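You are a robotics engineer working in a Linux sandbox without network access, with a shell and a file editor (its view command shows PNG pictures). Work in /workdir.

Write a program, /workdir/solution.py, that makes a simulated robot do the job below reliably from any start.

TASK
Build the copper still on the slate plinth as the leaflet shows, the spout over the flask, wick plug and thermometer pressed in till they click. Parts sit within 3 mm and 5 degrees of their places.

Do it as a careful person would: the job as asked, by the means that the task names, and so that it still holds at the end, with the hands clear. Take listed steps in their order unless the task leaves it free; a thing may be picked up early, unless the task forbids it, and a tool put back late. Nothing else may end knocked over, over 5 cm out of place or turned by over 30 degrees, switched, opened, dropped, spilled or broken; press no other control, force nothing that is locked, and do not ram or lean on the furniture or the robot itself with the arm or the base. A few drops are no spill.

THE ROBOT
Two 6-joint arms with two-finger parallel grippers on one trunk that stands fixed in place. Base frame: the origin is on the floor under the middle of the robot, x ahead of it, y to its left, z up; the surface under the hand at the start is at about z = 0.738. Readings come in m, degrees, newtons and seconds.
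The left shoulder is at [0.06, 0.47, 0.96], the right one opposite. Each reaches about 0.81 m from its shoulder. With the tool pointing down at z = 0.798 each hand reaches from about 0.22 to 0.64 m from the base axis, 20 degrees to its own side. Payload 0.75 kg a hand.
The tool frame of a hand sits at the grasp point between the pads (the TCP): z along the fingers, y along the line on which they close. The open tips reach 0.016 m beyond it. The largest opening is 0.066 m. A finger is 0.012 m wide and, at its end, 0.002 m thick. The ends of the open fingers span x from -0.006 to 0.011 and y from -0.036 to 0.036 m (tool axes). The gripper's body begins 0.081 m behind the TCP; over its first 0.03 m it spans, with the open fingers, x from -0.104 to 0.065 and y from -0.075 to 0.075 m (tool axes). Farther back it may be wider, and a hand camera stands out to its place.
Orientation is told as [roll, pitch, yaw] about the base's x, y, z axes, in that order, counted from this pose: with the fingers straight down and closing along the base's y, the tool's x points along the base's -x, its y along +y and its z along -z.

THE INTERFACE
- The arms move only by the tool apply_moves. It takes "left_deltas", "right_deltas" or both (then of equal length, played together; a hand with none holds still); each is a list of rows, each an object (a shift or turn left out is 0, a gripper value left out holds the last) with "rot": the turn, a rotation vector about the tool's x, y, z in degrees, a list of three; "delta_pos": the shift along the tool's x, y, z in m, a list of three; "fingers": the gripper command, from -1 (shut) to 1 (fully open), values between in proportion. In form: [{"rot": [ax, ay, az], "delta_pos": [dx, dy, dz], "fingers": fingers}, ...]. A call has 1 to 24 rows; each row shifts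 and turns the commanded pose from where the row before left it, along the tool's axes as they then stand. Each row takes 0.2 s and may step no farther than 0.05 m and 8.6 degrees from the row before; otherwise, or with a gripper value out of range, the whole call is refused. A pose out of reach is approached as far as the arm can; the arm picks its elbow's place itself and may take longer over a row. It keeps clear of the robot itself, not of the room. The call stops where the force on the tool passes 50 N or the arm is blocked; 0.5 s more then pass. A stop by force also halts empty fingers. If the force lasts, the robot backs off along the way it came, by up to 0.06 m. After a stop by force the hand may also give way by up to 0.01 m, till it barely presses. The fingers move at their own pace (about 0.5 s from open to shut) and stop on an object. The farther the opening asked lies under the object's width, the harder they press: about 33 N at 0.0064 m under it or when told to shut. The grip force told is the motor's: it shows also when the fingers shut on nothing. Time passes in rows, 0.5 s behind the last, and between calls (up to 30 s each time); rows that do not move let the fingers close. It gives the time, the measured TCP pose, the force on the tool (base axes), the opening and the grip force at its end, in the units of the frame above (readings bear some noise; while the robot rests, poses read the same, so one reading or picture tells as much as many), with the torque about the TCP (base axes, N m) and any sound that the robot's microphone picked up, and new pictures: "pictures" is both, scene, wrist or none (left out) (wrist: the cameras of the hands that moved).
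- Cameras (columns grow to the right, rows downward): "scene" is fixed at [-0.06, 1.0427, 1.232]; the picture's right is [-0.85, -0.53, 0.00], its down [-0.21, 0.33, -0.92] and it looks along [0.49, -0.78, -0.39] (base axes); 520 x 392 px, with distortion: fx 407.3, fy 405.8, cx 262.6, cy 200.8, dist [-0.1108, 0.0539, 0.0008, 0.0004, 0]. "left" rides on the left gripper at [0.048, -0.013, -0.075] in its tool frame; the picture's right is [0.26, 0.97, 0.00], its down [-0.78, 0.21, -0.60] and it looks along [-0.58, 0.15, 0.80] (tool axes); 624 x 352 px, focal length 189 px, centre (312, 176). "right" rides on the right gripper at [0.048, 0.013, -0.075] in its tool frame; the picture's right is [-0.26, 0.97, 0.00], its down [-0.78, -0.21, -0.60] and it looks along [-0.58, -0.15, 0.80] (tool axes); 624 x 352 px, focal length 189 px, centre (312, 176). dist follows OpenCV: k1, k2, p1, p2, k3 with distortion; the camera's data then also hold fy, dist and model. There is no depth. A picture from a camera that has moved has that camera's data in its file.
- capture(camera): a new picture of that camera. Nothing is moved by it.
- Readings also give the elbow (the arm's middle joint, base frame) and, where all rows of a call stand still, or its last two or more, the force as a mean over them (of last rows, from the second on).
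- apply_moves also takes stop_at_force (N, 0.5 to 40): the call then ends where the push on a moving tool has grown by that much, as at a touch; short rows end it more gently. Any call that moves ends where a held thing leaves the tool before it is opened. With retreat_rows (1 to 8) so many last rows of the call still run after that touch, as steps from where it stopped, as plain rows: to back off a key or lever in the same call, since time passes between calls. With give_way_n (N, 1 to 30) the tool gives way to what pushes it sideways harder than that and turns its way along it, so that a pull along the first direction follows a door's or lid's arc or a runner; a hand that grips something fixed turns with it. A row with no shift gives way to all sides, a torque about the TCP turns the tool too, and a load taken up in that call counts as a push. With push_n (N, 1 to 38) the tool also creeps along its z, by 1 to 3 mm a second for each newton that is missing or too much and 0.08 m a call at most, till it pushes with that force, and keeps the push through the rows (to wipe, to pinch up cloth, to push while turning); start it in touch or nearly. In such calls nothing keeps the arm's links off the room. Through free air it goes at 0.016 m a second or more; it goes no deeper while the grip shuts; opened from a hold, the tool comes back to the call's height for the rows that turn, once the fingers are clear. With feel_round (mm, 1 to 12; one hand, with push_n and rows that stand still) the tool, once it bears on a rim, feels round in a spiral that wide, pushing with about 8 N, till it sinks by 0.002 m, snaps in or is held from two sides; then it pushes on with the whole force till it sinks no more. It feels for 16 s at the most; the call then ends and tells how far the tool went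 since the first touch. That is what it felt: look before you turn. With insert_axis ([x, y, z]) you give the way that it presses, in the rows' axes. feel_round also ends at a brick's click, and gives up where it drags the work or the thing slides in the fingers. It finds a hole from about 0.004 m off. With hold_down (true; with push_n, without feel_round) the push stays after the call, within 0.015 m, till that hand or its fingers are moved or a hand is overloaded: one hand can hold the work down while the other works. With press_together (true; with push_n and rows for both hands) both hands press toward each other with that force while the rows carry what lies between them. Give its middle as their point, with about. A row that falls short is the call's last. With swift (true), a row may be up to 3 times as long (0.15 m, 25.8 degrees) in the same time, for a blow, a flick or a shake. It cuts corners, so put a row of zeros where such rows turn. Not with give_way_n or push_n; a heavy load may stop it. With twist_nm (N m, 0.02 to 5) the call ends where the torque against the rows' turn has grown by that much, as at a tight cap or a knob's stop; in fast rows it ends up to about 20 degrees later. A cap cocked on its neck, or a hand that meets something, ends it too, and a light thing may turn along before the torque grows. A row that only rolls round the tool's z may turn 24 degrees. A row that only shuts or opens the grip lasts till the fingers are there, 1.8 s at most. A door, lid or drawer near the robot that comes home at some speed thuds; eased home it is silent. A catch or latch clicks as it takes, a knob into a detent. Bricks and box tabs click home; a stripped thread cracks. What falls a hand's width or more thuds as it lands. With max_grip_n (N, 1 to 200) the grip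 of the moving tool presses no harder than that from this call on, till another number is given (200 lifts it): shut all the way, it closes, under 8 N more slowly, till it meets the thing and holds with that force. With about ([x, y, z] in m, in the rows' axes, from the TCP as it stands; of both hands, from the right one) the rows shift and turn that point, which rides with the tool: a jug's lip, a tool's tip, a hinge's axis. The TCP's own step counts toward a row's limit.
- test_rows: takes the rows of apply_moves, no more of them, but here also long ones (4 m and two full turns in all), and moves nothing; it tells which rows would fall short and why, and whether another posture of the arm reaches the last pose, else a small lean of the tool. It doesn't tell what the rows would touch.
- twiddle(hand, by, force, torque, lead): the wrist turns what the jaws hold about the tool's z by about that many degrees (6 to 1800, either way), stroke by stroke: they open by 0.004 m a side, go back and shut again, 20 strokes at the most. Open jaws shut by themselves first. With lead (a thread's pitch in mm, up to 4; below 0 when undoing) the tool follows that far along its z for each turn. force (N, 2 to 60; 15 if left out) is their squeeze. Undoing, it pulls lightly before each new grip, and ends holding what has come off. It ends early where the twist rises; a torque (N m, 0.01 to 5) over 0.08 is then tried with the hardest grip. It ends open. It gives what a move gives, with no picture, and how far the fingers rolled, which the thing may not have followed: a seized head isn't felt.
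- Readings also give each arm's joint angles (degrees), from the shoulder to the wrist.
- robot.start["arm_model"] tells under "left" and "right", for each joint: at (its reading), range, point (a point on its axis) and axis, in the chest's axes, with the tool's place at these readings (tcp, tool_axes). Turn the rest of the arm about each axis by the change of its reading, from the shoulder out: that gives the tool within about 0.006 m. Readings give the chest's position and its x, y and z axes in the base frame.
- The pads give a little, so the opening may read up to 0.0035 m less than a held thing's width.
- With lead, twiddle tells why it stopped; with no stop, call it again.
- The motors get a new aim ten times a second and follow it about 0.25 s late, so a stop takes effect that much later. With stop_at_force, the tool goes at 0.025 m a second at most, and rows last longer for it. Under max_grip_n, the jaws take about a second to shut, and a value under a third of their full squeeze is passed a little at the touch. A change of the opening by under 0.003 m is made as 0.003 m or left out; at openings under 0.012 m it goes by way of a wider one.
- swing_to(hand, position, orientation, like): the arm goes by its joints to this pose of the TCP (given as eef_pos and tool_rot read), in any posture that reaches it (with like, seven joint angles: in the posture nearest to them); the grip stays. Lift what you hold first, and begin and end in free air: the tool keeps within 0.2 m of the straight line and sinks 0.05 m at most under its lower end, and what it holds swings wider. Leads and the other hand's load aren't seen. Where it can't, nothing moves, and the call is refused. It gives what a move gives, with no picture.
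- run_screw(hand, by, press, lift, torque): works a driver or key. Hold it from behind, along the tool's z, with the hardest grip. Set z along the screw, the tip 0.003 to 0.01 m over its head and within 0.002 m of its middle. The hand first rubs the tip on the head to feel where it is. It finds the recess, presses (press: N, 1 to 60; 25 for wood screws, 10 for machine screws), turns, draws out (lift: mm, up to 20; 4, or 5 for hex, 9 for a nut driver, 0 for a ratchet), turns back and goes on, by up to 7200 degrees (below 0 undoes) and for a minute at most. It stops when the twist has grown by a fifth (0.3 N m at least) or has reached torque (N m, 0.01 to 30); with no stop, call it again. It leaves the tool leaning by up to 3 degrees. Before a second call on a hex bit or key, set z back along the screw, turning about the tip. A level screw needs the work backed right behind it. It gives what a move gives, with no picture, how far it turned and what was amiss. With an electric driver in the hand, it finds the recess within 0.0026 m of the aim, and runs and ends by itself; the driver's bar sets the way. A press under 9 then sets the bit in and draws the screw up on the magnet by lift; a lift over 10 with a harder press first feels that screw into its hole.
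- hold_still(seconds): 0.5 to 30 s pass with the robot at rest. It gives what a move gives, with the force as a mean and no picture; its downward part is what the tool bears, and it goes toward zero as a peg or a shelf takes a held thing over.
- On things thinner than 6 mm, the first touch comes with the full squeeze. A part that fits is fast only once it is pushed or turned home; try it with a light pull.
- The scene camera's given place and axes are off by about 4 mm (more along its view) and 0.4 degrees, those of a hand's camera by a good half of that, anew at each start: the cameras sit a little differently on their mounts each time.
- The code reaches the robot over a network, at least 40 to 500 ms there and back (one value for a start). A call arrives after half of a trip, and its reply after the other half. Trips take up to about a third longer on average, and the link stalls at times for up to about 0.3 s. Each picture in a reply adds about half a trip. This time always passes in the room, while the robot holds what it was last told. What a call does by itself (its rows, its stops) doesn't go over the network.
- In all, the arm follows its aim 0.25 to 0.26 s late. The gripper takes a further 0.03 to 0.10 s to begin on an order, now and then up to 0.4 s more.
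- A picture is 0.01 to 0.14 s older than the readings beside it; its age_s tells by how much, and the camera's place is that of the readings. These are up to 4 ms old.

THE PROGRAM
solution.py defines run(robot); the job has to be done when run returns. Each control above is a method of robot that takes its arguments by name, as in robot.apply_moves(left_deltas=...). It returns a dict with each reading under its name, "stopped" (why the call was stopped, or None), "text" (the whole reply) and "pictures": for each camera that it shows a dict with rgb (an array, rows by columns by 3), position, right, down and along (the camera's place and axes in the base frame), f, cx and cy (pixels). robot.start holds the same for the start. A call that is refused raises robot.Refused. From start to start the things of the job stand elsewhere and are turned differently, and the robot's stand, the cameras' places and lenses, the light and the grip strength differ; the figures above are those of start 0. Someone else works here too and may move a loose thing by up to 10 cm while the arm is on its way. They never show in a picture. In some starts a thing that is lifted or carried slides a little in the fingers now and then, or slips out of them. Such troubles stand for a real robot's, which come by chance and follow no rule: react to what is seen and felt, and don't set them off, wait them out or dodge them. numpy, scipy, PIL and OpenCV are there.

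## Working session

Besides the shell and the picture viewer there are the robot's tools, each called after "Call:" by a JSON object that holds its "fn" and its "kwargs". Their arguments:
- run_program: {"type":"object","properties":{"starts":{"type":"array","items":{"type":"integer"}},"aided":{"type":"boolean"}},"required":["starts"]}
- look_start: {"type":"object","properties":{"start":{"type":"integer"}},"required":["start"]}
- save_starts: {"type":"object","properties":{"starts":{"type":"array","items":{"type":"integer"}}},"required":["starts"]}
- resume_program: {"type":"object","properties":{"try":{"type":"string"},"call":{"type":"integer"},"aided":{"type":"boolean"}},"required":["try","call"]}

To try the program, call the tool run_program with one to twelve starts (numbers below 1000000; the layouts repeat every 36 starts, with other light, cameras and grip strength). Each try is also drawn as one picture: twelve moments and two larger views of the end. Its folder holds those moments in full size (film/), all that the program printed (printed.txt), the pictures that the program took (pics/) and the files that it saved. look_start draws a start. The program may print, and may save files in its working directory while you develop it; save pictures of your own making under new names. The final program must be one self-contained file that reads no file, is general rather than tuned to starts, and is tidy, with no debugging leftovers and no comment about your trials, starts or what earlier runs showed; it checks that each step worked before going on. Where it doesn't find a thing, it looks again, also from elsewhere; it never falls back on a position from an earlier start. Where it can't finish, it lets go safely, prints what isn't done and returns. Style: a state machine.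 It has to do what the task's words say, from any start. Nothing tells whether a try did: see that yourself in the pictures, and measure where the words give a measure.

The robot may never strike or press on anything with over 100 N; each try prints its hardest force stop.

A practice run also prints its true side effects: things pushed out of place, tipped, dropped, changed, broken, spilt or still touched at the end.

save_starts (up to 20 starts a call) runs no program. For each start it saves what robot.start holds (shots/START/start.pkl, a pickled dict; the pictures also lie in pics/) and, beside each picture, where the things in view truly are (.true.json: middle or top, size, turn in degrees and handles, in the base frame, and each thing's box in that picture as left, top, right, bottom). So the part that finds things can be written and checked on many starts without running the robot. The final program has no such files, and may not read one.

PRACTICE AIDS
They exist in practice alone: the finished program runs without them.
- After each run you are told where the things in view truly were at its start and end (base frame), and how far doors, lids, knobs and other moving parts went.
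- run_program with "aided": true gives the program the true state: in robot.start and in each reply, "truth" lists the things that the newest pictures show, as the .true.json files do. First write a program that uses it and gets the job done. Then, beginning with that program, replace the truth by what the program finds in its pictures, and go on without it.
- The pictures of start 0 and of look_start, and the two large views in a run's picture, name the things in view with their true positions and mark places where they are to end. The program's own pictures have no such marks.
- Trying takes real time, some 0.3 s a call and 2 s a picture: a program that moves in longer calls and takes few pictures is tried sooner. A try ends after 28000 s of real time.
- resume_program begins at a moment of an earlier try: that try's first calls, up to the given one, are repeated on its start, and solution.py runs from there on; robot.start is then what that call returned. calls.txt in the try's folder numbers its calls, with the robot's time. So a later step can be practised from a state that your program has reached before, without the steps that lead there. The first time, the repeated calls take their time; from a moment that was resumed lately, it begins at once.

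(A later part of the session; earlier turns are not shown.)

```bash
cd /workdir && ls src && wc -l src/* && cat ed.py && cat ds.sh sec.sh
```

```text
a_geom.py
b_solids.py
c_parts.py
d_view.py
e_fit.py
f_arm.py
g_world.py
h_plan.py
i_find.py
j_job.py
   105 src/a_geom.py
   197 src/b_solids.py
   111 src/c_parts.py
   161 src/d_view.py
    83 src/e_fit.py
   321 src/f_arm.py
   281 src/g_world.py
   404 src/h_plan.py
   303 src/i_find.py
   582 src/j_job.py
  2548 total
def sub(f,a,b):
    f=f if '/' in f else [g for g in __import__('glob').glob('/workdir/src/*.py') if g.split('/')[-1].startswith(f)][0]
    s=open(f).read(); assert s.count(a)==1,(f,a,s.count(a)); open(f,'w').write(s.replace(a,b))
def between(f,a,b,new):
    f=f if '/' in f else [g for g in __import__('glob').glob('/workdir/src/*.py') if g.split('/')[-1].startswith(f)][0]
    s=open(f).read(); assert s.count(a)==1,(f,a,s.count(a)); i=s.index(a); j=s.index(b,i+1) if b else len(s); open(f,'w').write(s[:i]+new+s[j:])
#!/bin/bash
# short view of dev logs
for r in "$@"; do echo "== $r"; python - $r <<'PY'
import sys,re
o=[]
for l in open(f'/workdir/runs/{sys.argv[1]}/dev.txt'):
    w=l.split()
    if not w: continue
    if w[0]=='approach': o.append(f"\n{w[1][:4]}@{w[3]}{w[6][0].upper()}{'' if w[7] not in('onto=table','onto=holder') else '>'+w[7][5]}{'s' if w[8]!='risk=0' else ''}c{float(w[9][5:]):.0f}")
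    elif w[0] in('survey','inspect','retry','push_home','put_aside'): o.append(w[0][:4]+'@'+w[w.index('call')+1])
    elif w[0] in('TROUBLE','REFUSED','Not','The','Traceback'): o.append('<'+l.strip()[:70]+'>')
    elif w[0]=='SOUND': o.append(w[3].strip("']")+w[1])
    elif w[0]=='stray': o.append(re.sub(' +',' ',l.strip()))
    elif w[0]=='find' and w[2]=='no': o.append('no-'+w[1][:4])
    elif w[0]=='find' and '*' not in w[3] and w[1]!='holder': o.append('?'+w[1][:4])
    elif w[0]=='true':
        v=[[float(x) for x in g.split()] for g in re.findall(r'\[([^\]]*)\]',l)]; h=lambda a:(a[0]**2+a[1]**2)**.5
        o.append(f"t{v[0][0]:.0f} s{h(v[1]):.1f}{'' if abs(v[1][2])<1.1 else f'z{v[1][2]:.0f}'} p{h(v[2]):.1f} e{h(v[3]):.1f}")
print(' '.join(o).replace(' \n',' | '))
PY
done
#!/bin/bash
# sec.sh RUN from to : dev log between two calls
awk -v a=$2 -v b=$3 '/^[a-z_]+ .*call [0-9]+/{for(i=1;i<=NF;i++) if($i=="call") n=$(i+1)} n>=a&&n<=b' /workdir/runs/$1/dev.txt | sed -E 's/ +/ /g; s/ t=[0-9]+ real=[0-9]+//' | cut -c1-${4:-170}
```

```bash
cd /workdir && cat src/g_*.py
```

```text
# ---------------------------------------------------------------- what is known of the room

MOUNT = {hand: pose([0.0478, side * 0.0125, -0.0747], Rotation.from_matrix(np.array(
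    [[-side * 0.2558, 0.9667, 0], [-0.7757, -side * 0.2052, -0.5968], [-0.577, -side * 0.1528, 0.8023]]).T).as_matrix())
    for hand, side in (("left", -1), ("right", 1))}
POSTURE_ERROR = np.array([0.15, 0.25, 0.25, 0.3, 0.3, 0.3])
ARM_ERROR = np.r_[1.2, 1.2, 1.2, 3, 3, 3, POSTURE_ERROR, [4 * MM] * 3]
BALL = unit(np.array([(x, y, z) for x in (-1, 0, 1) for y in (-1, 0, 1) for z in (-1, 0, 1) if x or y or z]))


class FingerEdges(Shape):
    """The outline of the open fingers, by which a camera's place on its hand is measured."""

    def __init__(self):
        lines = [(FINGER_TIP[0], FINGER_TIP[1], 0.1, 0.9, 6), (FINGER_TIP[3], FINGER_HEEL[3], 0.03, 0.8, 40),
                 (FINGER_TIP[0], FINGER_HEEL[0], 0.03, 0.7, 40)]
        points = np.vstack([a + np.linspace(s0, s1, n)[:, None] * (b - a) for a, b, s0, s1, n in lines])
        runs = np.vstack([np.tile(unit(b - a), (n, 1)) for a, b, _, _, n in lines])
        runs = np.vstack([runs, runs * [1, -1, 1]])
        self.creases = np.hstack([np.vstack(both_fingers(points, WIDEST)), runs, runs])
        self.solids = self.back = ()
        self.middle, self.radius = np.zeros(3), 0.0


class Thing:
    """A pose that hangs on a parent (an arm, another thing or nothing), with six entries in the world's covariance."""

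    def __init__(self, name, parent, local, index):
        self.name, self.parent, self.local, self.index = name, parent, local, slice(index, index + 6)
        self.shape = SHAPES.get(name)
        self.found = False          # it has been found once
        self.known = False          # its place is known now
        self.moved = False          # a hand has been at it
        self.built = False          # it sits where the leaflet shows it

    @property
    def T(self):
        return self.parent.T @ self.local if self.parent else self.local

    @property
    def body(self):
        return Body(self.name, self.shape, self.T)

    def own_jacobian(self, pivot):
        T = self.T
        R = T[:3, :3]
        return np.block([[R, np.cross(R.T, pivot - T[:3, 3]).T], [0 * R, R]])

    def jacobian(self, pivot):
        J = self.parent.jacobian(pivot) if self.parent else np.zeros((6, STATES))
        J[:, self.index] = self.own_jacobian(pivot)
        return J

    def correct(self, change):
        self.local = self.local @ pose(change[:3], turn(change[3:]))


def sliding(arm, shift, lean, height, spin):
    """The covariance by which an arm's load may move about the line between the pads, told about the load's middle."""
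    carried = np.eye(6)
    carried[:3, 3:] = np.cross(np.eye(3), arm.load.body.middle - apply(arm.T, FINGER_TIP[:2].mean(0))).T
    return carried @ scatter(shift, lean, height, spin, arm.T[:3, 1]) @ carried.T


class World:
    """One Kalman filter over the arms' errors, the cameras' mounts, the table and all things on it."""

    def __init__(self, robot):
        self.robot, self.P = robot, np.zeros((STATES, STATES))
        self.arms = [Arm(robot, "left", 0), Arm(robot, "right", 15)]
        indices = iter(range(30, STATES, 6))
        self.table = Thing("table", None, pose([0.45, 0, 0.74]), next(indices))
        self.P[self.table.index, self.table.index] = scatter(0, 0, height=10)
        self.things = {name: Thing(name, self.table, np.eye(4), next(indices)) for name in SHAPES}
        for arm in self.arms:
            self.P[arm.index, arm.index] = np.diag(ARM_ERROR) ** 2
            arm.camera = Thing("camera", arm, MOUNT[arm.hand], next(indices))
            self.P[arm.camera.index, arm.camera.index] = scatter(1.4, 0.25, height=3)
        self.ground = None
        self.frames = [*self.arms, *[arm.camera for arm in self.arms], self.table, *self.things.values()]

    @property
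    def floor(self):
        return self.table.T[2, 3]

    def other(self, arm):
        return self.arms[arm is self.arms[0]]

    def bodies(self, *without):
        return [t.body for t in self.things.values() if t.known and t not in without]

    # The filter.

    def update(self, H, S, step, after=0.0):
        """Takes in that the quantities H x, of covariance S, were found at step with the covariance after."""
        K = np.linalg.solve(S, H @ self.P).T
        self.P -= K @ (S - after) @ K.T
        self.P = (self.P + self.P.T) / 2
        change = K @ step
        for frame in self.frames:
            frame.correct(change[frame.index])

    def loosen(self, thing, S):
        """The thing may have moved: adds a covariance, told in base axes about its middle."""
        back = np.linalg.inv(thing.own_jacobian(thing.body.middle))
        self.P[thing.index, thing.index] += back @ S @ back.T

    def drift(self, arm, least=0.0):
        """The part of the arm's errors that goes with its posture changes as it moves."""
        keep = math.exp(-np.sum((arm.q - arm.settled_at) ** 2) / 35 ** 2 - least)
        arm.settled_at, i = arm.q.copy(), slice(arm.index.start + 6, arm.index.start + 12)
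        self.P[i] *= keep
        self.P[:, i] *= keep
        self.P[i, i] += np.diag(POSTURE_ERROR ** 2) * (1 - keep ** 2)
        arm.correct(np.r_[np.zeros(6), arm.errors[6:12] * (keep - 1), np.zeros(3)])

    def hang(self, thing, parent):
        """From now on the thing moves with that parent."""
        T = thing.T
        old = thing.jacobian(T[:3, 3]) - parent.jacobian(T[:3, 3])
        A = np.eye(STATES)
        A[thing.index] = np.linalg.solve(thing.own_jacobian(T[:3, 3]), old)
        self.P = A @ self.P @ A.T
        thing.parent, thing.local = parent, inv(parent.T) @ T

    def put(self, thing, T, S, parent=None):
        """Forgets where the thing was: it is at T, within the covariance S, on the parent or the table."""
        thing.parent = parent or self.table
        thing.local, thing.known, thing.found = inv(thing.parent.T) @ T, True, True
        self.P[thing.index] = self.P[:, thing.index] = 0
        self.loosen(thing, S)

    def tie(self, thing, frame, T, pivot, noise):
        """Takes in that the thing is at T, which moves with the frame, within the noise (about the pivot)."""
        H = thing.jacobian(pivot) - frame.jacobian(pivot)
        carried = T @ inv(thing.T)
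        self.update(H, H @ self.P @ H.T + noise, np.r_[apply(carried, pivot) - pivot, rotvec(carried)])

    def doubt(self, thing, frame, pivot):
        """The covariance of a thing's pose as seen from a frame."""
        H = thing.jacobian(pivot) - frame.jacobian(pivot)
        return H @ self.P @ H.T

    # Pictures.

    def shoot(self, arm):
        """A picture from the resting arm, with the readings that go with it."""
        reply = arm.send([{"delta_pos": [0.0, 0.0, 0.0]}], pictures="wrist")
        self.other(arm).read(reply)
        for each in self.arms:
            self.drift(each)
        return reply["pictures"][arm.hand]

    def picture(self, arm):
        """A new view, with the hands masked out."""
        shot = self.shoot(arm)
        other = self.other(arm)
        balls = [middle + radius * BALL for middle, radius in zip(*other.body_balls(other.angles))]
        view = View(shot, arm.camera.T, arm.fingers() + other.fingers() + balls)
        view.arm, view.q = arm, arm.q
        return view

    @contextmanager
    def recall(self, view):
        """Lets the arm stand, in thought, where it took the view."""
        arm, now = view.arm, view.arm.q
        arm.q = view.q
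        self.drift(arm)
        view.camera = arm.camera.T
        yield arm
        view.camera, arm.q = arm.camera.T, now
        self.drift(arm)

    def measure_mount(self, arm):
        """Finds the camera's place on the hand from the open fingers in its picture."""
        view = View(self.shoot(arm), arm.camera.T)
        H = arm.jacobian(arm.T[:3, 3]) - arm.camera.jacobian(arm.T[:3, 3])
        S = H @ self.P @ H.T + scatter(0.2, 0.05)
        match = fit(view, Body("fingers", FingerEdges(), arm.T), S)
        if match and match.support > 0.5:
            self.update(H, S, match.step, match.covariance)
            return True
        return False

    def match(self, view, thing, slack=None):
        """Fits one thing to the view and takes in the result; slack is a covariance by which it may have moved.

        Gives True if it is there, False if it isn't and None if the view can't tell."""
        arm, body = view.arm, thing.body
        view.camera = arm.camera.T
        others, sight = self.bodies(thing), body.middle - view.camera[:3, 3]
        distance, edges = np.linalg.norm(sight), Edges(view, body, others)
        H = thing.jacobian(body.middle) - arm.camera.jacobian(body.middle)
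        S = H @ self.P @ H.T + scatter(0.2 + 1.2 * distance, 0.02 / body.shape.radius,
                                       0.3 + distance * (2 + 0.2 / body.shape.radius), axis=sight / distance)
        match = fit(view, body, S, others, edges)
        if match and slack is not None and match.merit < 0.7:
            moved = fit(view, body, S + slack, others, edges)
            if moved and moved.merit > max(match.merit + 0.1, 0.35):
                match, S = moved, S + slack
                self.loosen(thing, slack)
        if match is None or match.merit < 0.27:
            return False if match and match.count > 50 else None
        self.update(H, S, match.step, match.covariance)
        return True

    def absorb(self, view, slack):
        """Fits all known things to the view; gives what it told of each."""
        shown = [(len(Edges(view, t.body, self.bodies(t), cell=4)), t) for t in self.things.values() if t.known]
        seen = {thing: self.match(view, thing, slack.get(thing))
                for count, thing in sorted(shown, key=lambda pair: -pair[0]) if count >= 12}
        view.camera = view.arm.camera.T
        return seen

    def look(self, arm, slack=None):
        """Takes a picture and fits all known things to it; gives the view and what it told of each."""
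        view, slack = self.picture(arm), dict(slack or {})
        for each in self.arms:
            if each.load:
                self.loosen(each.load, sliding(each, 0.2, 0.08, 0.05, 0.3) * (each is arm))
                slack[each.load] = sliding(each, 2.5, 3, 0.2, 9)
        return view, self.absorb(view, slack)

    def review(self, views):
        """Fits all known things to earlier views afresh; gives those that the views speak against."""
        for arm in self.arms:
            self.P[arm.index, arm.index] += np.diag(0.2 * ARM_ERROR) ** 2
        votes = {thing: 0 for thing in self.things.values() if thing.known}
        for thing in votes:
            self.loosen(thing, scatter(2, 0, 0, 1) if thing.parent is self.table else scatter(0.5, 0.2))
        for view in views:
            with self.recall(view):
                for thing, there in self.absorb(view, {}).items():
                    votes[thing] += {True: 1, False: -1, None: 0}[there]
        return [thing for thing in votes if votes[thing] < 0]

    def stray(self, body, views):
        """The body at a pose nearby that the views bear out clearly better, if there is one."""
        others = self.bodies(self.things[body.name])

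        def merit(candidate):
            return sum(m.merit for m in (fit(view, candidate, scatter(0.7, 0.5), others) for view in views) if m)

        matches = [fit(view, body.at(shifted(body.T, rise * UP)), scatter(4, 6), others) for view in views for rise in (0, 0.01)]
        best = max((match.body for match in matches if match), key=merit, default=body)
        return best if merit(best) > merit(body) + 0.09 * len(views) else None

    # Taking and leaving things.

    def take(self, arm, thing):
        """The fingers have shut on the thing: it rides along with them."""
        self.drift(arm, 0.03)
        self.hang(thing, arm)
        arm.load, thing.built = thing, False
        self.loosen(thing, sliding(arm, 0.4, 1.5, 2.0, 1.0))

    def square(self, arm, pad):
        """Takes in that the axis of the load runs square between the pads, at that point (in the tool frame)."""
        T, across, pad = arm.load.T, arm.T[:3, 1], apply(arm.T, pad)
        axis = T[:3, 2]
        point = T[:3, 3] + axis * ((pad - T[:3, 3]) @ axis)
        squared = turn_between(axis, axis - across * (axis @ across))
        T = nudged(T, np.r_[across * ((pad - point) @ across), rotvec(squared)], point)
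        noise = scatter(100, 0, 0.3, axis=across) + scatter(0, 100, 0, 0.5, axis=unit(np.cross(across, axis)))
        self.tie(arm.load, arm, T, point, noise)

    def leave(self, arm, parent):
        """The fingers have opened: the load stays on the parent."""
        self.drift(arm, 0.03)
        self.hang(arm.load, parent)
        arm.load = None

    def lay(self, thing):
        """Takes in that the thing rests on the table."""
        T, middle = thing.T, thing.body.middle
        if upright(T):
            T = nudged(T, np.r_[0, 0, 0, rotvec(turn_between(T[:3, 2], UP))], middle)
        T = shifted(T, (self.floor - thing.body.at(T).bottom) * UP)
        self.tie(thing, self.table, T, middle, scatter(100, 0.2 if upright(T) else 100, 0.3, 100))
```

```bash
cd /workdir && cat src/j_*.py | head -330
```

```text
# ---------------------------------------------------------------- the job

# Where the left hand takes pictures of the table (x, y, lean); the right hand's places are their mirror images.
SURVEY = [(0.26, 0.44, 0), (0.40, 0.42, 0), (0.53, 0.40, 10), (0.53, 0.20, 15), (0.50, 0.03, 28), (0.38, 0.02, 12),
          (0.39, 0.20, 0), (0.27, 0.04, 6), (0.26, 0.17, 0), (0.26, 0.30, 0)]
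PLAINEST_FIRST = ["plinth", "boiler", "cooler", "coil", "pillar", "dome", "column", "burner", "holder", "pipe", "sieve",
                  "stove", "flask", "thermometer", "wick"]
ATTEMPTS = 10       # with one part
TROUBLES = 15       # in the whole job


def next_try(misses):
    """The offset (mm) at which a part most likely goes into its seat, after it bore on the rim at the misses."""
    spots = np.stack(np.meshgrid(*[np.linspace(-4, 4, 21)] * 2), -1).reshape(-1, 2)
    chance = np.exp(-0.5 * (spots ** 2).sum(1) / 1.1 ** 2) + 0.01
    for miss in misses:
        chance *= 1 - 0.85 * np.exp(-0.5 * ((spots - miss) ** 2).sum(1) / 0.9 ** 2)
    return spots[np.argmax(np.exp(-0.5 * cdist(spots, spots) ** 2 / 0.9 ** 2) @ chance)]


class Job:
    """The state machine. Each state is a method that gives the next one."""

    def __init__(self, robot):
        self.world = World(robot)
        self.step = self.leg = self.spin = self.lead = self.home = None
        self.views, self.inspected, self.anchored, self.surveys = [], [], [], 0
        self.eyes, self.misses = [], []
        self.attempts, self.troubles, self.fumbles = dict.fromkeys(SHAPES, 0), 0, 0

    def run(self, state):
        while state:
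            try:
                state = state()
            except Trouble as trouble:
                print("trouble:", trouble)
                state = self.recover

    @property
    def part(self):
        return self.world.things[self.step.name]

    # Getting about.

    def space(self, arm, *partner_at):
        world = self.world
        return Space(world, arm, arm.opening, world.bodies(arm.load), arm.load, [world.other(arm).angles, *partner_at])

    def go(self, arm, angles):
        """Takes the arm to the joint angles. Where it is hemmed in, the other arm makes room, or less clearance has to do."""
        other = self.world.other(arm)
        for care in (1.0, 0.3):
            if self.go_to_any(self.space(arm), [angles], care):
                return
            if not other.load and self.go_to_any(self.space(other), [REST], care) and self.go_to_any(self.space(arm), [angles], care):
                return
        raise Trouble(f"the {arm.hand} arm finds no free way")

    def park(self, arm):
        if np.abs(arm.angles - REST).max() > 8:
            self.go(arm, REST)

    def go_to_any(self, space, choices, care=1.0):
        """Takes the arm to the first of the joint angles to which there is a way; False if there is none."""
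        for q in islice(choices, 12):
            route = space.route(q, care)
            if route is not None:
                space.arm.travel(route)
                return True
        return False

    def watch(self, space, point, slant, others):
        """Takes the arm to where its camera shows the point; False if there is no such place."""
        screens = [b for b in space.bodies if b.shape.distance(apply(inv(b.T), point[None]), 1.0)[0] > 0.035]

        def shows(eye):
            aside = unit(np.cross(UP, point - eye)) * 0.015
            return (not hidden(eye, point + np.array([-aside, 0 * aside, aside]), screens).any() and
                    (cdist(np.linspace(eye, point, 20)[:17], space.partner[:, :3]) - space.partner[:, 3]).min() > 0.004)

        return self.go_to_any(space, (q for q, eye in islice(viewpoints(space, point, slant, others), 150) if shows(eye)))

    # The states that find things.

    def begin(self):
        """Measures the cameras' mounts and takes the arms to rest."""
        for arm in self.world.arms:
            arm.swing(arm.angles)       # from here on the commanded pose is known
            arm.grip(WIDEST)
            measured = self.world.measure_mount(arm)
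            self.park(arm)
            if not measured:
                self.world.measure_mount(arm)
        return self.survey

    def survey(self):
        """Takes pictures from all over the table; after a search in vain, with the hands turned another way."""
        world, swivel = self.world, (15, 80, -50)[self.surveys % 3]
        self.views, self.inspected, self.surveys = [], [], self.surveys + 1
        for arm, side in zip(world.arms, (1, -1)):
            self.park(world.other(arm))
            arm.grip(WIDEST)
            for x, y, lean in SURVEY:
                spot, space = np.array([x, side * y, world.floor + 0.225]), self.space(arm)
                away = heading(spot - arm.shoulder)
                T = pose(spot, rot(2, away) @ rot(1, 180 - lean) @ rot(2, away + side * swivel))
                choices = arm.solve_near(np.array([shifted(T, rise * UP) for rise in (0, 0.06, 0.12)]), REST)
                if self.go_to_any(space, (q for q in choices if np.isfinite(q).all() and space.gaps(q[None]).min() >= FAR)):
                    self.views.append(world.picture(arm))
            self.park(arm)
        return self.calibrate

    def calibrate(self):
        """Ties each arm to the plinth, which tells how far it is off its readings."""
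        world = self.world
        for arm in world.arms[::-1] * 2:
            views = [view for view in self.views if view.arm is arm]
            if arm not in self.anchored:
                arm.hue = table_hue(views, world.floor)
            for view in views:
                judge_colours(view, world.floor)
            if arm not in self.anchored and anchor(world, views):
                self.anchored.append(arm)
        return self.review if len(self.anchored) == 2 else self.survey if self.surveys < 6 else self.finish

    def review(self):
        """Forgets the things that the pictures don't show where they were, unless they are built in."""
        doubted = self.world.review(self.views)
        built = [thing for thing in self.world.things.values() if thing.built and thing.known and thing not in doubted]
        for thing in doubted:
            thing.known = thing.built and any(np.linalg.norm((other.T - thing.T)[:2, 3]) < 0.006 and
                                              (ORDER[other.name] > ORDER[thing.name] or thing.shape.radius < 0.035)
                                              for other in built)
        return self.search

    def homes(self, thing):
        """The poses that a thing has when it sits in another, each with that other."""
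        things = self.world.things
        homes = [(seat_pose(self.world, step), things[step.base]) for step in STEPS
                 if step.name == thing.name and self.attempts[step.name]]
        if thing.name == "pipe":
            homes.append((things["holder"].T @ PIPE_IN_HOLDER, things["holder"]))
        return [(T, base) for T, base in homes if base.known]

    def was_inspected(self, body):
        return any(np.linalg.norm(body.middle - spot) < 0.025 for spot in self.inspected)

    def locate(self, finder, thing):
        """Takes in where the thing is, if the views show that for sure; else gives the finds worth a closer look."""
        world, leads = self.world, []
        for T, base in self.homes(thing):
            body = thing.body.at(T)
            views = nearest(self.views, body)
            found = world.stray(body, views) or body
            if support(found, views, world.bodies(thing)) > (0.33 if found is body else 0.4):
                world.put(thing, found.T, scatter(1, 0.7), base)
                return []
            leads.append(Find(1.0, body, 0.2))
        rests, finds = resting_poses(thing.name), []
        for ways in (rests,) if thing.shape.radius < 0.025 else (rests[:1], rests[1:] * (self.surveys > 1 or thing.moved)):
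            finds = sorted(finds + finder.finds(thing, ways), key=lambda find: -find.merit)
            for find in finds:
                close = self.was_inspected(find.body)
                if close:
                    find.body, find.support = orient(world, find.body, ways or rests[:1], nearest(self.views, find.body))
                rivals = [other.merit for other in finds if np.linalg.norm(other.body.middle - find.body.middle) > 0.02]
                plain = upright(find.body.T) and thing.name != "wick" and find.merit > 1.3 * max(rivals, default=0)
                if (close or plain) and (find.support > 0.41 or find.merit > (0.175 if close else 0.215)):
                    world.put(thing, find.body.T, scatter(3, 0.1, 0.2, 3) if upright(find.body.T) else scatter(2, 3, 0.7, 6))
                    thing.built = False
                    return []
        return [find for find in leads + finds if find.merit > 0.07 and not self.was_inspected(find.body)]

    def search(self):
        """Looks in the pictures for all things whose place is not known."""
        world, leads = self.world, []
        missing = [world.things[name] for name in PLAINEST_FIRST if not world.things[name].known]
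        finder = Finder(world, self.views)
        for thing in missing:
            leads += self.locate(finder, thing)
        if any(thing.known for thing in missing):
            world.review(self.views)
            return self.search
        world.ground = Ground(finder)
        if leads and len(self.inspected) < 5:
            self.lead = max(leads, key=lambda find: find.merit * find.body.shape.radius ** 0.3).body
            return self.inspect
        self.views = []
        return self.choose

    def inspect(self):
        """Takes close pictures of a place where a thing may be."""
        world, spot, eyes = self.world, self.lead.middle, []
        arm = min(world.arms, key=lambda each: np.linalg.norm(each.shoulder - spot))
        self.inspected.append(spot)
        self.park(world.other(arm))
        space = self.space(arm)
        space.floor += max(thing.shape.high[2] for thing in world.things.values() if not thing.known)
        while len(eyes) < 3 and self.watch(space, spot, 62, eyes):
            self.views.append(world.look(arm)[0])
            judge_colours(self.views[-1], world.floor)
            eyes.append(arm.camera.T[:3, 3])
        return self.search

    # The states that build.

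    def choose(self):
        """Picks the next step of the leaflet and plans the next move for it."""
        world, things = self.world, self.world.things
        self.leg, self.eyes = None, []
        self.step = next((step for step in STEPS if not (things[step.name].built and things[step.name].known)), None)
        if self.step is None or self.attempts[self.step.name] >= ATTEMPTS or self.troubles >= TROUBLES:
            return self.finish
        if not (self.part.known and things["plinth"].known):
            return self.survey if self.surveys < 4 else self.finish
        self.fumbles = 0
        for arm in world.arms:
            arm.snapped = False
        aside, height, lean = self.misplacement()
        if self.step.clicks and aside < 3.2 and height < self.step.depth - 1.5 and lean < 14:
            return self.push_home
        self.leg = self.preparation() or plan(world, self.step)
        self.step, self.surveys = self.leg.step, 0
        self.attempts[self.step.name] += 1
        return self.approach

    def preparation(self):
        """A move that has to come before the step: the empty plinth comes nearer, or a part goes out of the way."""
        world, plinth = self.world, self.world.things["plinth"]
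        if self.attempts["plinth"] < 5 and not any(thing.known and thing.parent is plinth for thing in world.things.values()):
            leg = plan_tow(world, world.table.T @ self.home if plinth.moved else plinth.T)
            if leg:
                return leg
        for later in in_the_way(world, self.step):
            if self.attempts[later.name] < 3:
                with suppress(Trouble):
                    return plan(world, later, aside=True)
        return None

    def see_part(self, arm, slack=None):
        """Looks at the part, which may have moved within the slack."""
        if not self.world.look(arm, {self.part: slack})[1].get(self.part):
            raise Trouble(f"the {self.part.name} is not where it was")

    def misplacement(self):
        """How far the part is off its seat: aside and in height (mm), and by lean or turn (degrees)."""
        T, seat = self.part.T, seat_pose(self.world, self.step)
        off = (T - seat)[:3, 3] / MM
        return math.hypot(*off[:2]), abs(off[2]), max(angle_between(T[:3, k], seat[:3, k]) for k in (2, 0)[:1 + self.step.keyed])

    def approach(self):
        """Goes over the part and sees that it is still there."""
        world, part, arm = self.world, self.part, self.leg.arm
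        self.park(world.other(arm))
        arm.grip(open_for(self.step))
        planned, self.eyes = part.body.middle, [arm]
        self.go(arm, arm.reach(shifted(part.T @ self.leg.grip, pick_rise(self.step) * UP), self.leg.pick))
        self.see_part(arm, scatter(8, 1, 0.3, 10))
        if np.linalg.norm(part.body.middle - planned) > 0.008:
            return self.choose
        return self.tow if part.name == "plinth" else self.grasp

    def shut(self):
        arm = self.leg.arm
        arm.grip(0.0)
        if not -5.5 < arm.opening / MM - self.step.width < 2.5:
            raise Trouble(f"the fingers missed the {self.step.name}")

    def tow(self):
        """Takes the plinth by a ring and slides it nearer."""
        world, step, plinth, arm = self.world, self.step, self.part, self.leg.arm
        self.home, plinth.moved = self.home if plinth.moved else plinth.local, True
        arm.line(shifted(plinth.T @ self.leg.grip, 0.008 * UP))
        self.see_part(arm)
        arm.settle(shifted(plinth.T @ self.leg.grip, 0.004 * UP), pad_point(step), 1.0)
        arm.sink(pad_point(step), 0.012)
        arm.relax()
        self.shut()
        start, end = arm.T, self.target() @ inv(plinth.T) @ arm.T
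        for share in (0.25, 0.5, 0.75, 1.0):
            hold = inv(arm.T) @ plinth.T
            arm.line(blend(start, end, share), pace=0.15, learn=False)
            T = arm.T @ hold
            world.put(plinth, pose(np.r_[T[:2, 3], world.floor], rot(2, heading(T[:3, 0]))), scatter(3, 0.02, 0.1, 2.5))
            self.see_part(arm, scatter(8, 0, 0, 6))
        arm.relax()
        arm.grip(open_for(step))
        world.loosen(plinth, scatter(1, 0, 0, 1))
        arm.line(shifted(arm.T, 0.04 * UP), pace=0.3)
        self.see_part(arm, scatter(8, 0, 0, 6))
        return self.choose

    def grasp(self):
        """Brings the open fingers down round the part and shuts them."""
        world, step, part, arm = self.world, self.step, self.part, self.leg.arm
        pad, near = pad_point(step), (pick_rise(step) - 0.016) * UP
        arm.line(shifted(part.T @ self.leg.grip, near))
        self.see_part(arm)
        arm.settle(shifted(part.T @ self.leg.grip, near), pad, 0.8, 2.0, 1.2)
        part.moved = True
        arm.line(shifted(part.T @ self.leg.grip, 0.002 * UP), pace=0.3)
        arm.settle(part.T @ self.leg.grip, pad, 1.0, 0.9, 1.0)
        self.shut()
        world.take(arm, part)
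        if not step.endwise:
            world.square(arm, pad)
        return self.lift

    def lift(self):
        """Lifts the part and sees how it sits in the fingers."""
        arm, rise = self.leg.arm, seat_rise if self.misplacement()[0] < 10 else pick_rise
        arm.line(shifted(arm.T, rise(self.step) * UP))
        self.world.look(arm)
        return self.carry

    def target(self):
        leg = self.leg
        return seat_pose(self.world, self.step) if leg.final else leg.onto.T @ leg.goal

    def goal(self, gap=0.0, aside=(0, 0)):
        """The tool's pose that holds the part so many mm over and beside its target."""
        return shifted(self.target() @ self.spin @ inv(self.part.local), np.r_[aside, gap] * MM)

    def carry(self):
        """Takes the part over its target."""
        world, step, leg, arm = self.world, self.step, self.leg, self.leg.arm
        rise = pick_rise(step) if leg.onto is world.table else seat_rise(step)
        self.spin, leg.place = plan_carry(world, step, arm, self.target(), rise)
```

```bash
cd /workdir && cat src/j_*.py | tail -n +331
```

```text
        self.go(arm, arm.reach(self.goal(rise / MM), leg.place))
        world.look(arm)
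        return self.set_down if leg.onto is world.table else self.align

    def foot(self):
        """The point of the held part that has to meet its seat, in the tool frame."""
        return apply(self.part.local, [0, 0, 0.042 if self.step.name == "pipe" else 0])

    def offset(self):
        """Where the foot of the held part is, from its goal (mm)."""
        arm = self.leg.arm
        return -arm.miss(self.goal(), apply(arm.T, self.foot()))[:3] / MM

    def look_with_all(self):
        """Looks with each camera that is on the work; what the part is to go on has to be there."""
        root = self.leg.onto
        while root.parent is not self.world.table:
            root = root.parent
        seen = [self.world.look(eye, {root: scatter(6, 0, 0, 5)})[1] for eye in self.eyes]
        told = [each.get(thing) for each in seen for thing in (root, self.leg.onto)]
        if False in told and True not in told:
            raise Trouble(f"the {root.name} is not where it was")

    def align(self):
        """Brings the part down close to its seat, with both cameras on it."""
        world, step, arm = self.world, self.step, self.leg.arm
        helper = world.other(arm)
        rim = apply(self.goal(step.depth + 3), self.foot())
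        self.eyes, self.misses = [arm], []
        helper.grip(WIDEST)
        if self.watch(self.space(helper, self.leg.place), rim, 25, [arm.camera.T[:3, 3]]):
            self.eyes.append(helper)
            world.look(helper)
        for gap in [step.depth + step.over + 9] + [step.depth + 9] * (step.over > 10):
            arm.line(self.goal(gap), pace=0.3)
            arm.settle(self.goal(gap), self.foot(), 1.2, 2.5)
            self.look_with_all()
        return self.insert

    def hover(self, gap, level, aside, across, **options):
        """Holds the part at that gap so that the shoulder alone will take it to aside at that level (all mm)."""
        arm = self.leg.arm
        slope = arm.slope(self.foot())
        arm.settle(self.goal(gap, aside + slope * (gap - level)), self.foot(), across, 1.6,
                   0.35 if self.step.name == "pipe" else 0.8, slope, **options)

    def sink_to(self, gap):
        return self.leg.arm.sink(self.foot(), (self.offset()[2] - gap) * MM)

    def insert(self):
        """Lines the part up just over its seat and takes it past the rim."""
        step, arm = self.step, self.leg.arm
        aside = next_try(self.misses)
        arm.line(self.goal(step.depth + 7, aside + 7 * arm.slope(self.foot())), pace=0.2)
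        arm.follow([arm.angles + [0, 0.3, 0, 0, 0, 0]], pace=0.2)
        self.look_with_all()
        self.hover(step.depth + 4, step.depth, aside, 0.45)
        if self.sink_to(-5 if step.clicks else step.depth - 3) and step.clicks:
            return self.press
        return self.lower if self.offset()[2] < step.depth - 3 else self.retry

    def retry(self):
        """The part bore on the rim: lifts it for a try a little to the side."""
        step = self.step
        self.misses.append(self.offset()[:2])
        self.leg.arm.line(self.goal(max(self.offset()[2], step.depth) + 9), pace=0.3)
        if len(self.misses) > 9:
            raise Trouble(f"the {step.name} does not go in")
        self.look_with_all()
        return self.insert

    def lower(self):
        """Lowers the part in its seat, using its play to keep the whole build true to the leaflet."""
        world, step, arm = self.world, self.step, self.leg.arm

        def aside():
            off = (drawn_place(world, step) - self.target())[:2, 3] / MM * self.leg.final
            return off * min(1.0, 1.1 / (np.linalg.norm(off) + 1e-9))

        while self.offset()[2] > 7:
            gap = self.offset()[2]
            arm.line(self.goal(max(gap - 9, 3.5), aside()), pace=0.15, learn=False)
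            if self.offset()[2] > gap - 1.5 and self.sink_to(gap - 3):
                return self.retry
        self.look_with_all()
        arm.settle(self.goal(1.3, aside()), self.foot(), 0.35, 1.0, 0.7, tries=9, learn=False)
        self.sink_to(2.2)
        return self.release if self.offset()[2] < min(0.55 * step.depth, 5) else self.retry

    def snapped(self):
        return self.step.clicks and any(arm.snapped for arm in self.world.arms)

    def bear_down(self, arm, point, most):
        """Presses harder and harder at a point (in the tool frame), till the plug has clicked and sits flat; tells each force."""
        anchor, after = arm.T, 0
        for _ in range(20):
            if arm.bearing() > (27 if after > 3 else 42 if after else most) or np.linalg.norm((arm.T - anchor)[:2, 3]) > 0.006:
                break
            arm.push(3.5, apply(arm.T, point), anchor)
            after += self.snapped()
            yield arm.bearing()

    def press(self):
        """Presses the held plug down till it clicks, or as far as the grip lets it go."""
        step, arm = self.step, self.leg.arm
        on_rim = max(self.offset()[2] - 0.8, step.depth - 2.5)
        for force in self.bear_down(arm, self.foot(), 33):
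            if force > 10 and self.offset()[2] > on_rim and not self.snapped() or self.offset()[2] < -4:
                break
        if not self.snapped():
            arm.relax()
            self.world.loosen(self.part, scatter(1, 1.5))
            self.look_with_all()
            if self.offset()[2] > step.depth - 2.5:
                return self.retry
        return self.release

    def push_home(self):
        """Presses a plug that has not clicked yet from above, with the finger tips."""
        world, step, part = self.world, self.step, self.part
        self.attempts[step.name] += 1
        arm, q = plan_push(world, step)
        R = forward(arm.shoulder, q)[:3, :3]
        tip = FINGER_TIP[0] + (FINGER_TIP[1] - FINGER_TIP[0]) * ramp(R[2, 0], 0.12, -0.12)

        def over(gap):
            return pose(apply(part.T, step.head * MM * UP) + gap * MM * UP - R @ tip, R)

        self.eyes = [arm]
        self.park(world.other(arm))
        self.go(arm, arm.reach(over(25), q))
        self.see_part(arm)
        arm.grip(PUSHING_OPENING)
        arm.line(over(12), pace=0.3)
        arm.settle(over(11), tip, 0.7, 2.0, 1.5)
        arm.line(over(3), pace=0.2)
        arm.settle(over(2.5), tip, 0.8, 1.5, 1.5, learn=False)
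        arm.sink(tip, 0.012)
        list(self.bear_down(arm, tip, 40))
        arm.relax()
        arm.line(over(25), pace=0.3)
        arm.grip(open_for(step))
        world.loosen(part, scatter(0.2, 0.2, 2.5))
        return self.check

    def set_down(self):
        """Puts the part on the table, to grip it anew."""
        arm = self.leg.arm
        arm.line(self.goal(7), pace=0.3)
        self.hover(4.5, 0, np.zeros(2), 2.0)
        if not self.sink_to(-8):
            raise Trouble(f"nothing bears the {self.step.name}")
        self.eyes = [arm]
        return self.release

    def release(self):
        """Lets go and draws the fingers up."""
        world, step, part, arm = self.world, self.step, self.part, self.leg.arm
        arm.relax()
        arm.grip(open_for(step))
        world.leave(arm, self.leg.onto)
        world.loosen(part, scatter(0.6, 1.5, 2.0, 0.5))
        if part.parent is world.table:
            world.lay(part)
        if self.leg.final:
            seat = seat_pose(world, step)
            square = pose(seat[:3, 3], turn_between(part.T[:3, 2], seat[:3, 2]) @ part.T[:3, :3])
            world.tie(part, part.parent, square, seat[:3, 3], scatter(0.2, 0.4, 2.5, 100) if step.clicks else scatter(1.2, 0.1, 0.2, 100))
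        arm.line(shifted(arm.T, pick_rise(step) * UP), pace=0.3)
        return self.check

    def check(self):
        """Sees that the part sits as it should."""
        world, step, part = self.world, self.step, self.part
        looks = [world.look(eye) for eye in self.eyes]
        moved = world.stray(part.body, [view for view, _ in looks])
        if moved:
            world.put(part, moved.T, scatter(2.5, 1.5), part.parent)
            looks = [world.look(eye) for eye in self.eyes]
            if part.parent is world.table:
                world.lay(part)
        if not any(seen.get(part) for _, seen in looks) and not self.snapped():
            raise Trouble(f"the {part.name} has not stayed where it was put")
        aside, height, lean = self.misplacement()
        true_enough = np.linalg.norm((part.T - drawn_place(world, step))[:2, 3]) < 2.2 * MM or self.attempts[step.name] >= 3
        part.built = self.snapped() if step.clicks else max(aside, height) < 2.8 and lean < 3.5 and true_enough
        return self.choose

    # The states after a mishap, and the last one.

    def recover(self):
        """Frees the hands, to look where things are now."""
        world = self.world
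        self.troubles, self.fumbles = self.troubles + 1, self.fumbles + 1
        for arm in world.arms:
            if arm.load and abs(arm.opening / MM - self.step.width) < 6 and self.fumbles < 4 and not self.is_down():
                return self.put_aside
        for arm in self.eyes:
            with suppress(Trouble):
                self.let_go(arm)
        if self.eyes:
            self.part.built |= self.snapped()
            self.part.known = self.part.built
        self.leg, self.eyes = None, []
        return self.survey if self.troubles < TROUBLES and self.surveys < 3 else self.finish

    def is_down(self):
        """Whether the held part is in its seat or on the table, where it can be let go."""
        aside, height, _ = self.misplacement()
        return self.snapped() or self.part.body.bottom < self.world.floor + 0.006 or aside < 5 and height < min(self.step.depth - 2, 10)

    def let_go(self, arm):
        """Opens the fingers, with whatever they hold let down on what is under it, and draws them up."""
        if arm.load:
            self.world.leave(arm, self.world.table)
            with suppress(Trouble):
                arm.relax()
                if arm.opening > 2 * MM and not self.is_down():
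                    arm.sink(np.zeros(3), self.part.body.bottom - self.world.floor)
        arm.grip(max(arm.opening, open_for(self.step)))
        if self.space(arm).gaps(arm.angles[None]).min() < 0.02:
            arm.line(shifted(arm.T, pick_rise(self.step) * UP), pace=0.3)

    def put_aside(self):
        """Chooses a free spot for the held part, to begin with it afresh."""
        world, step, leg = self.world, self.step, self.leg
        self.eyes = [leg.arm]
        with suppress(Trouble):
            self.park(world.other(leg.arm))
        for rest, onto in rests(world, STEPS[ORDER[step.name]]):
            if leg.final or np.linalg.norm(rest - self.target()) > 0.02:
                with suppress(Trouble):
                    plan_carry(world, step, leg.arm, rest, pick_rise(step))
                    leg.goal, leg.onto = inv(onto.T) @ rest, onto
                    aside, height, _ = self.misplacement()
                    return self.lift if aside < 10 and height < step.depth + step.over else self.carry
        raise Trouble(f"there is no free spot for the {step.name}")

    def finish(self):
        """Takes the hands clear and tells what is left undone."""
        for arm in self.world.arms * 2:
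            with suppress(Trouble):
                self.park(arm)
        things = self.world.things
        missing = [step.name for step in STEPS if not (things[step.name].built and things[step.name].known)]
        print("Not in place: " + ", ".join(missing) if missing else "The still is built.")
        return None


def run(robot):
    job = Job(robot)
    job.run(job.begin)
```

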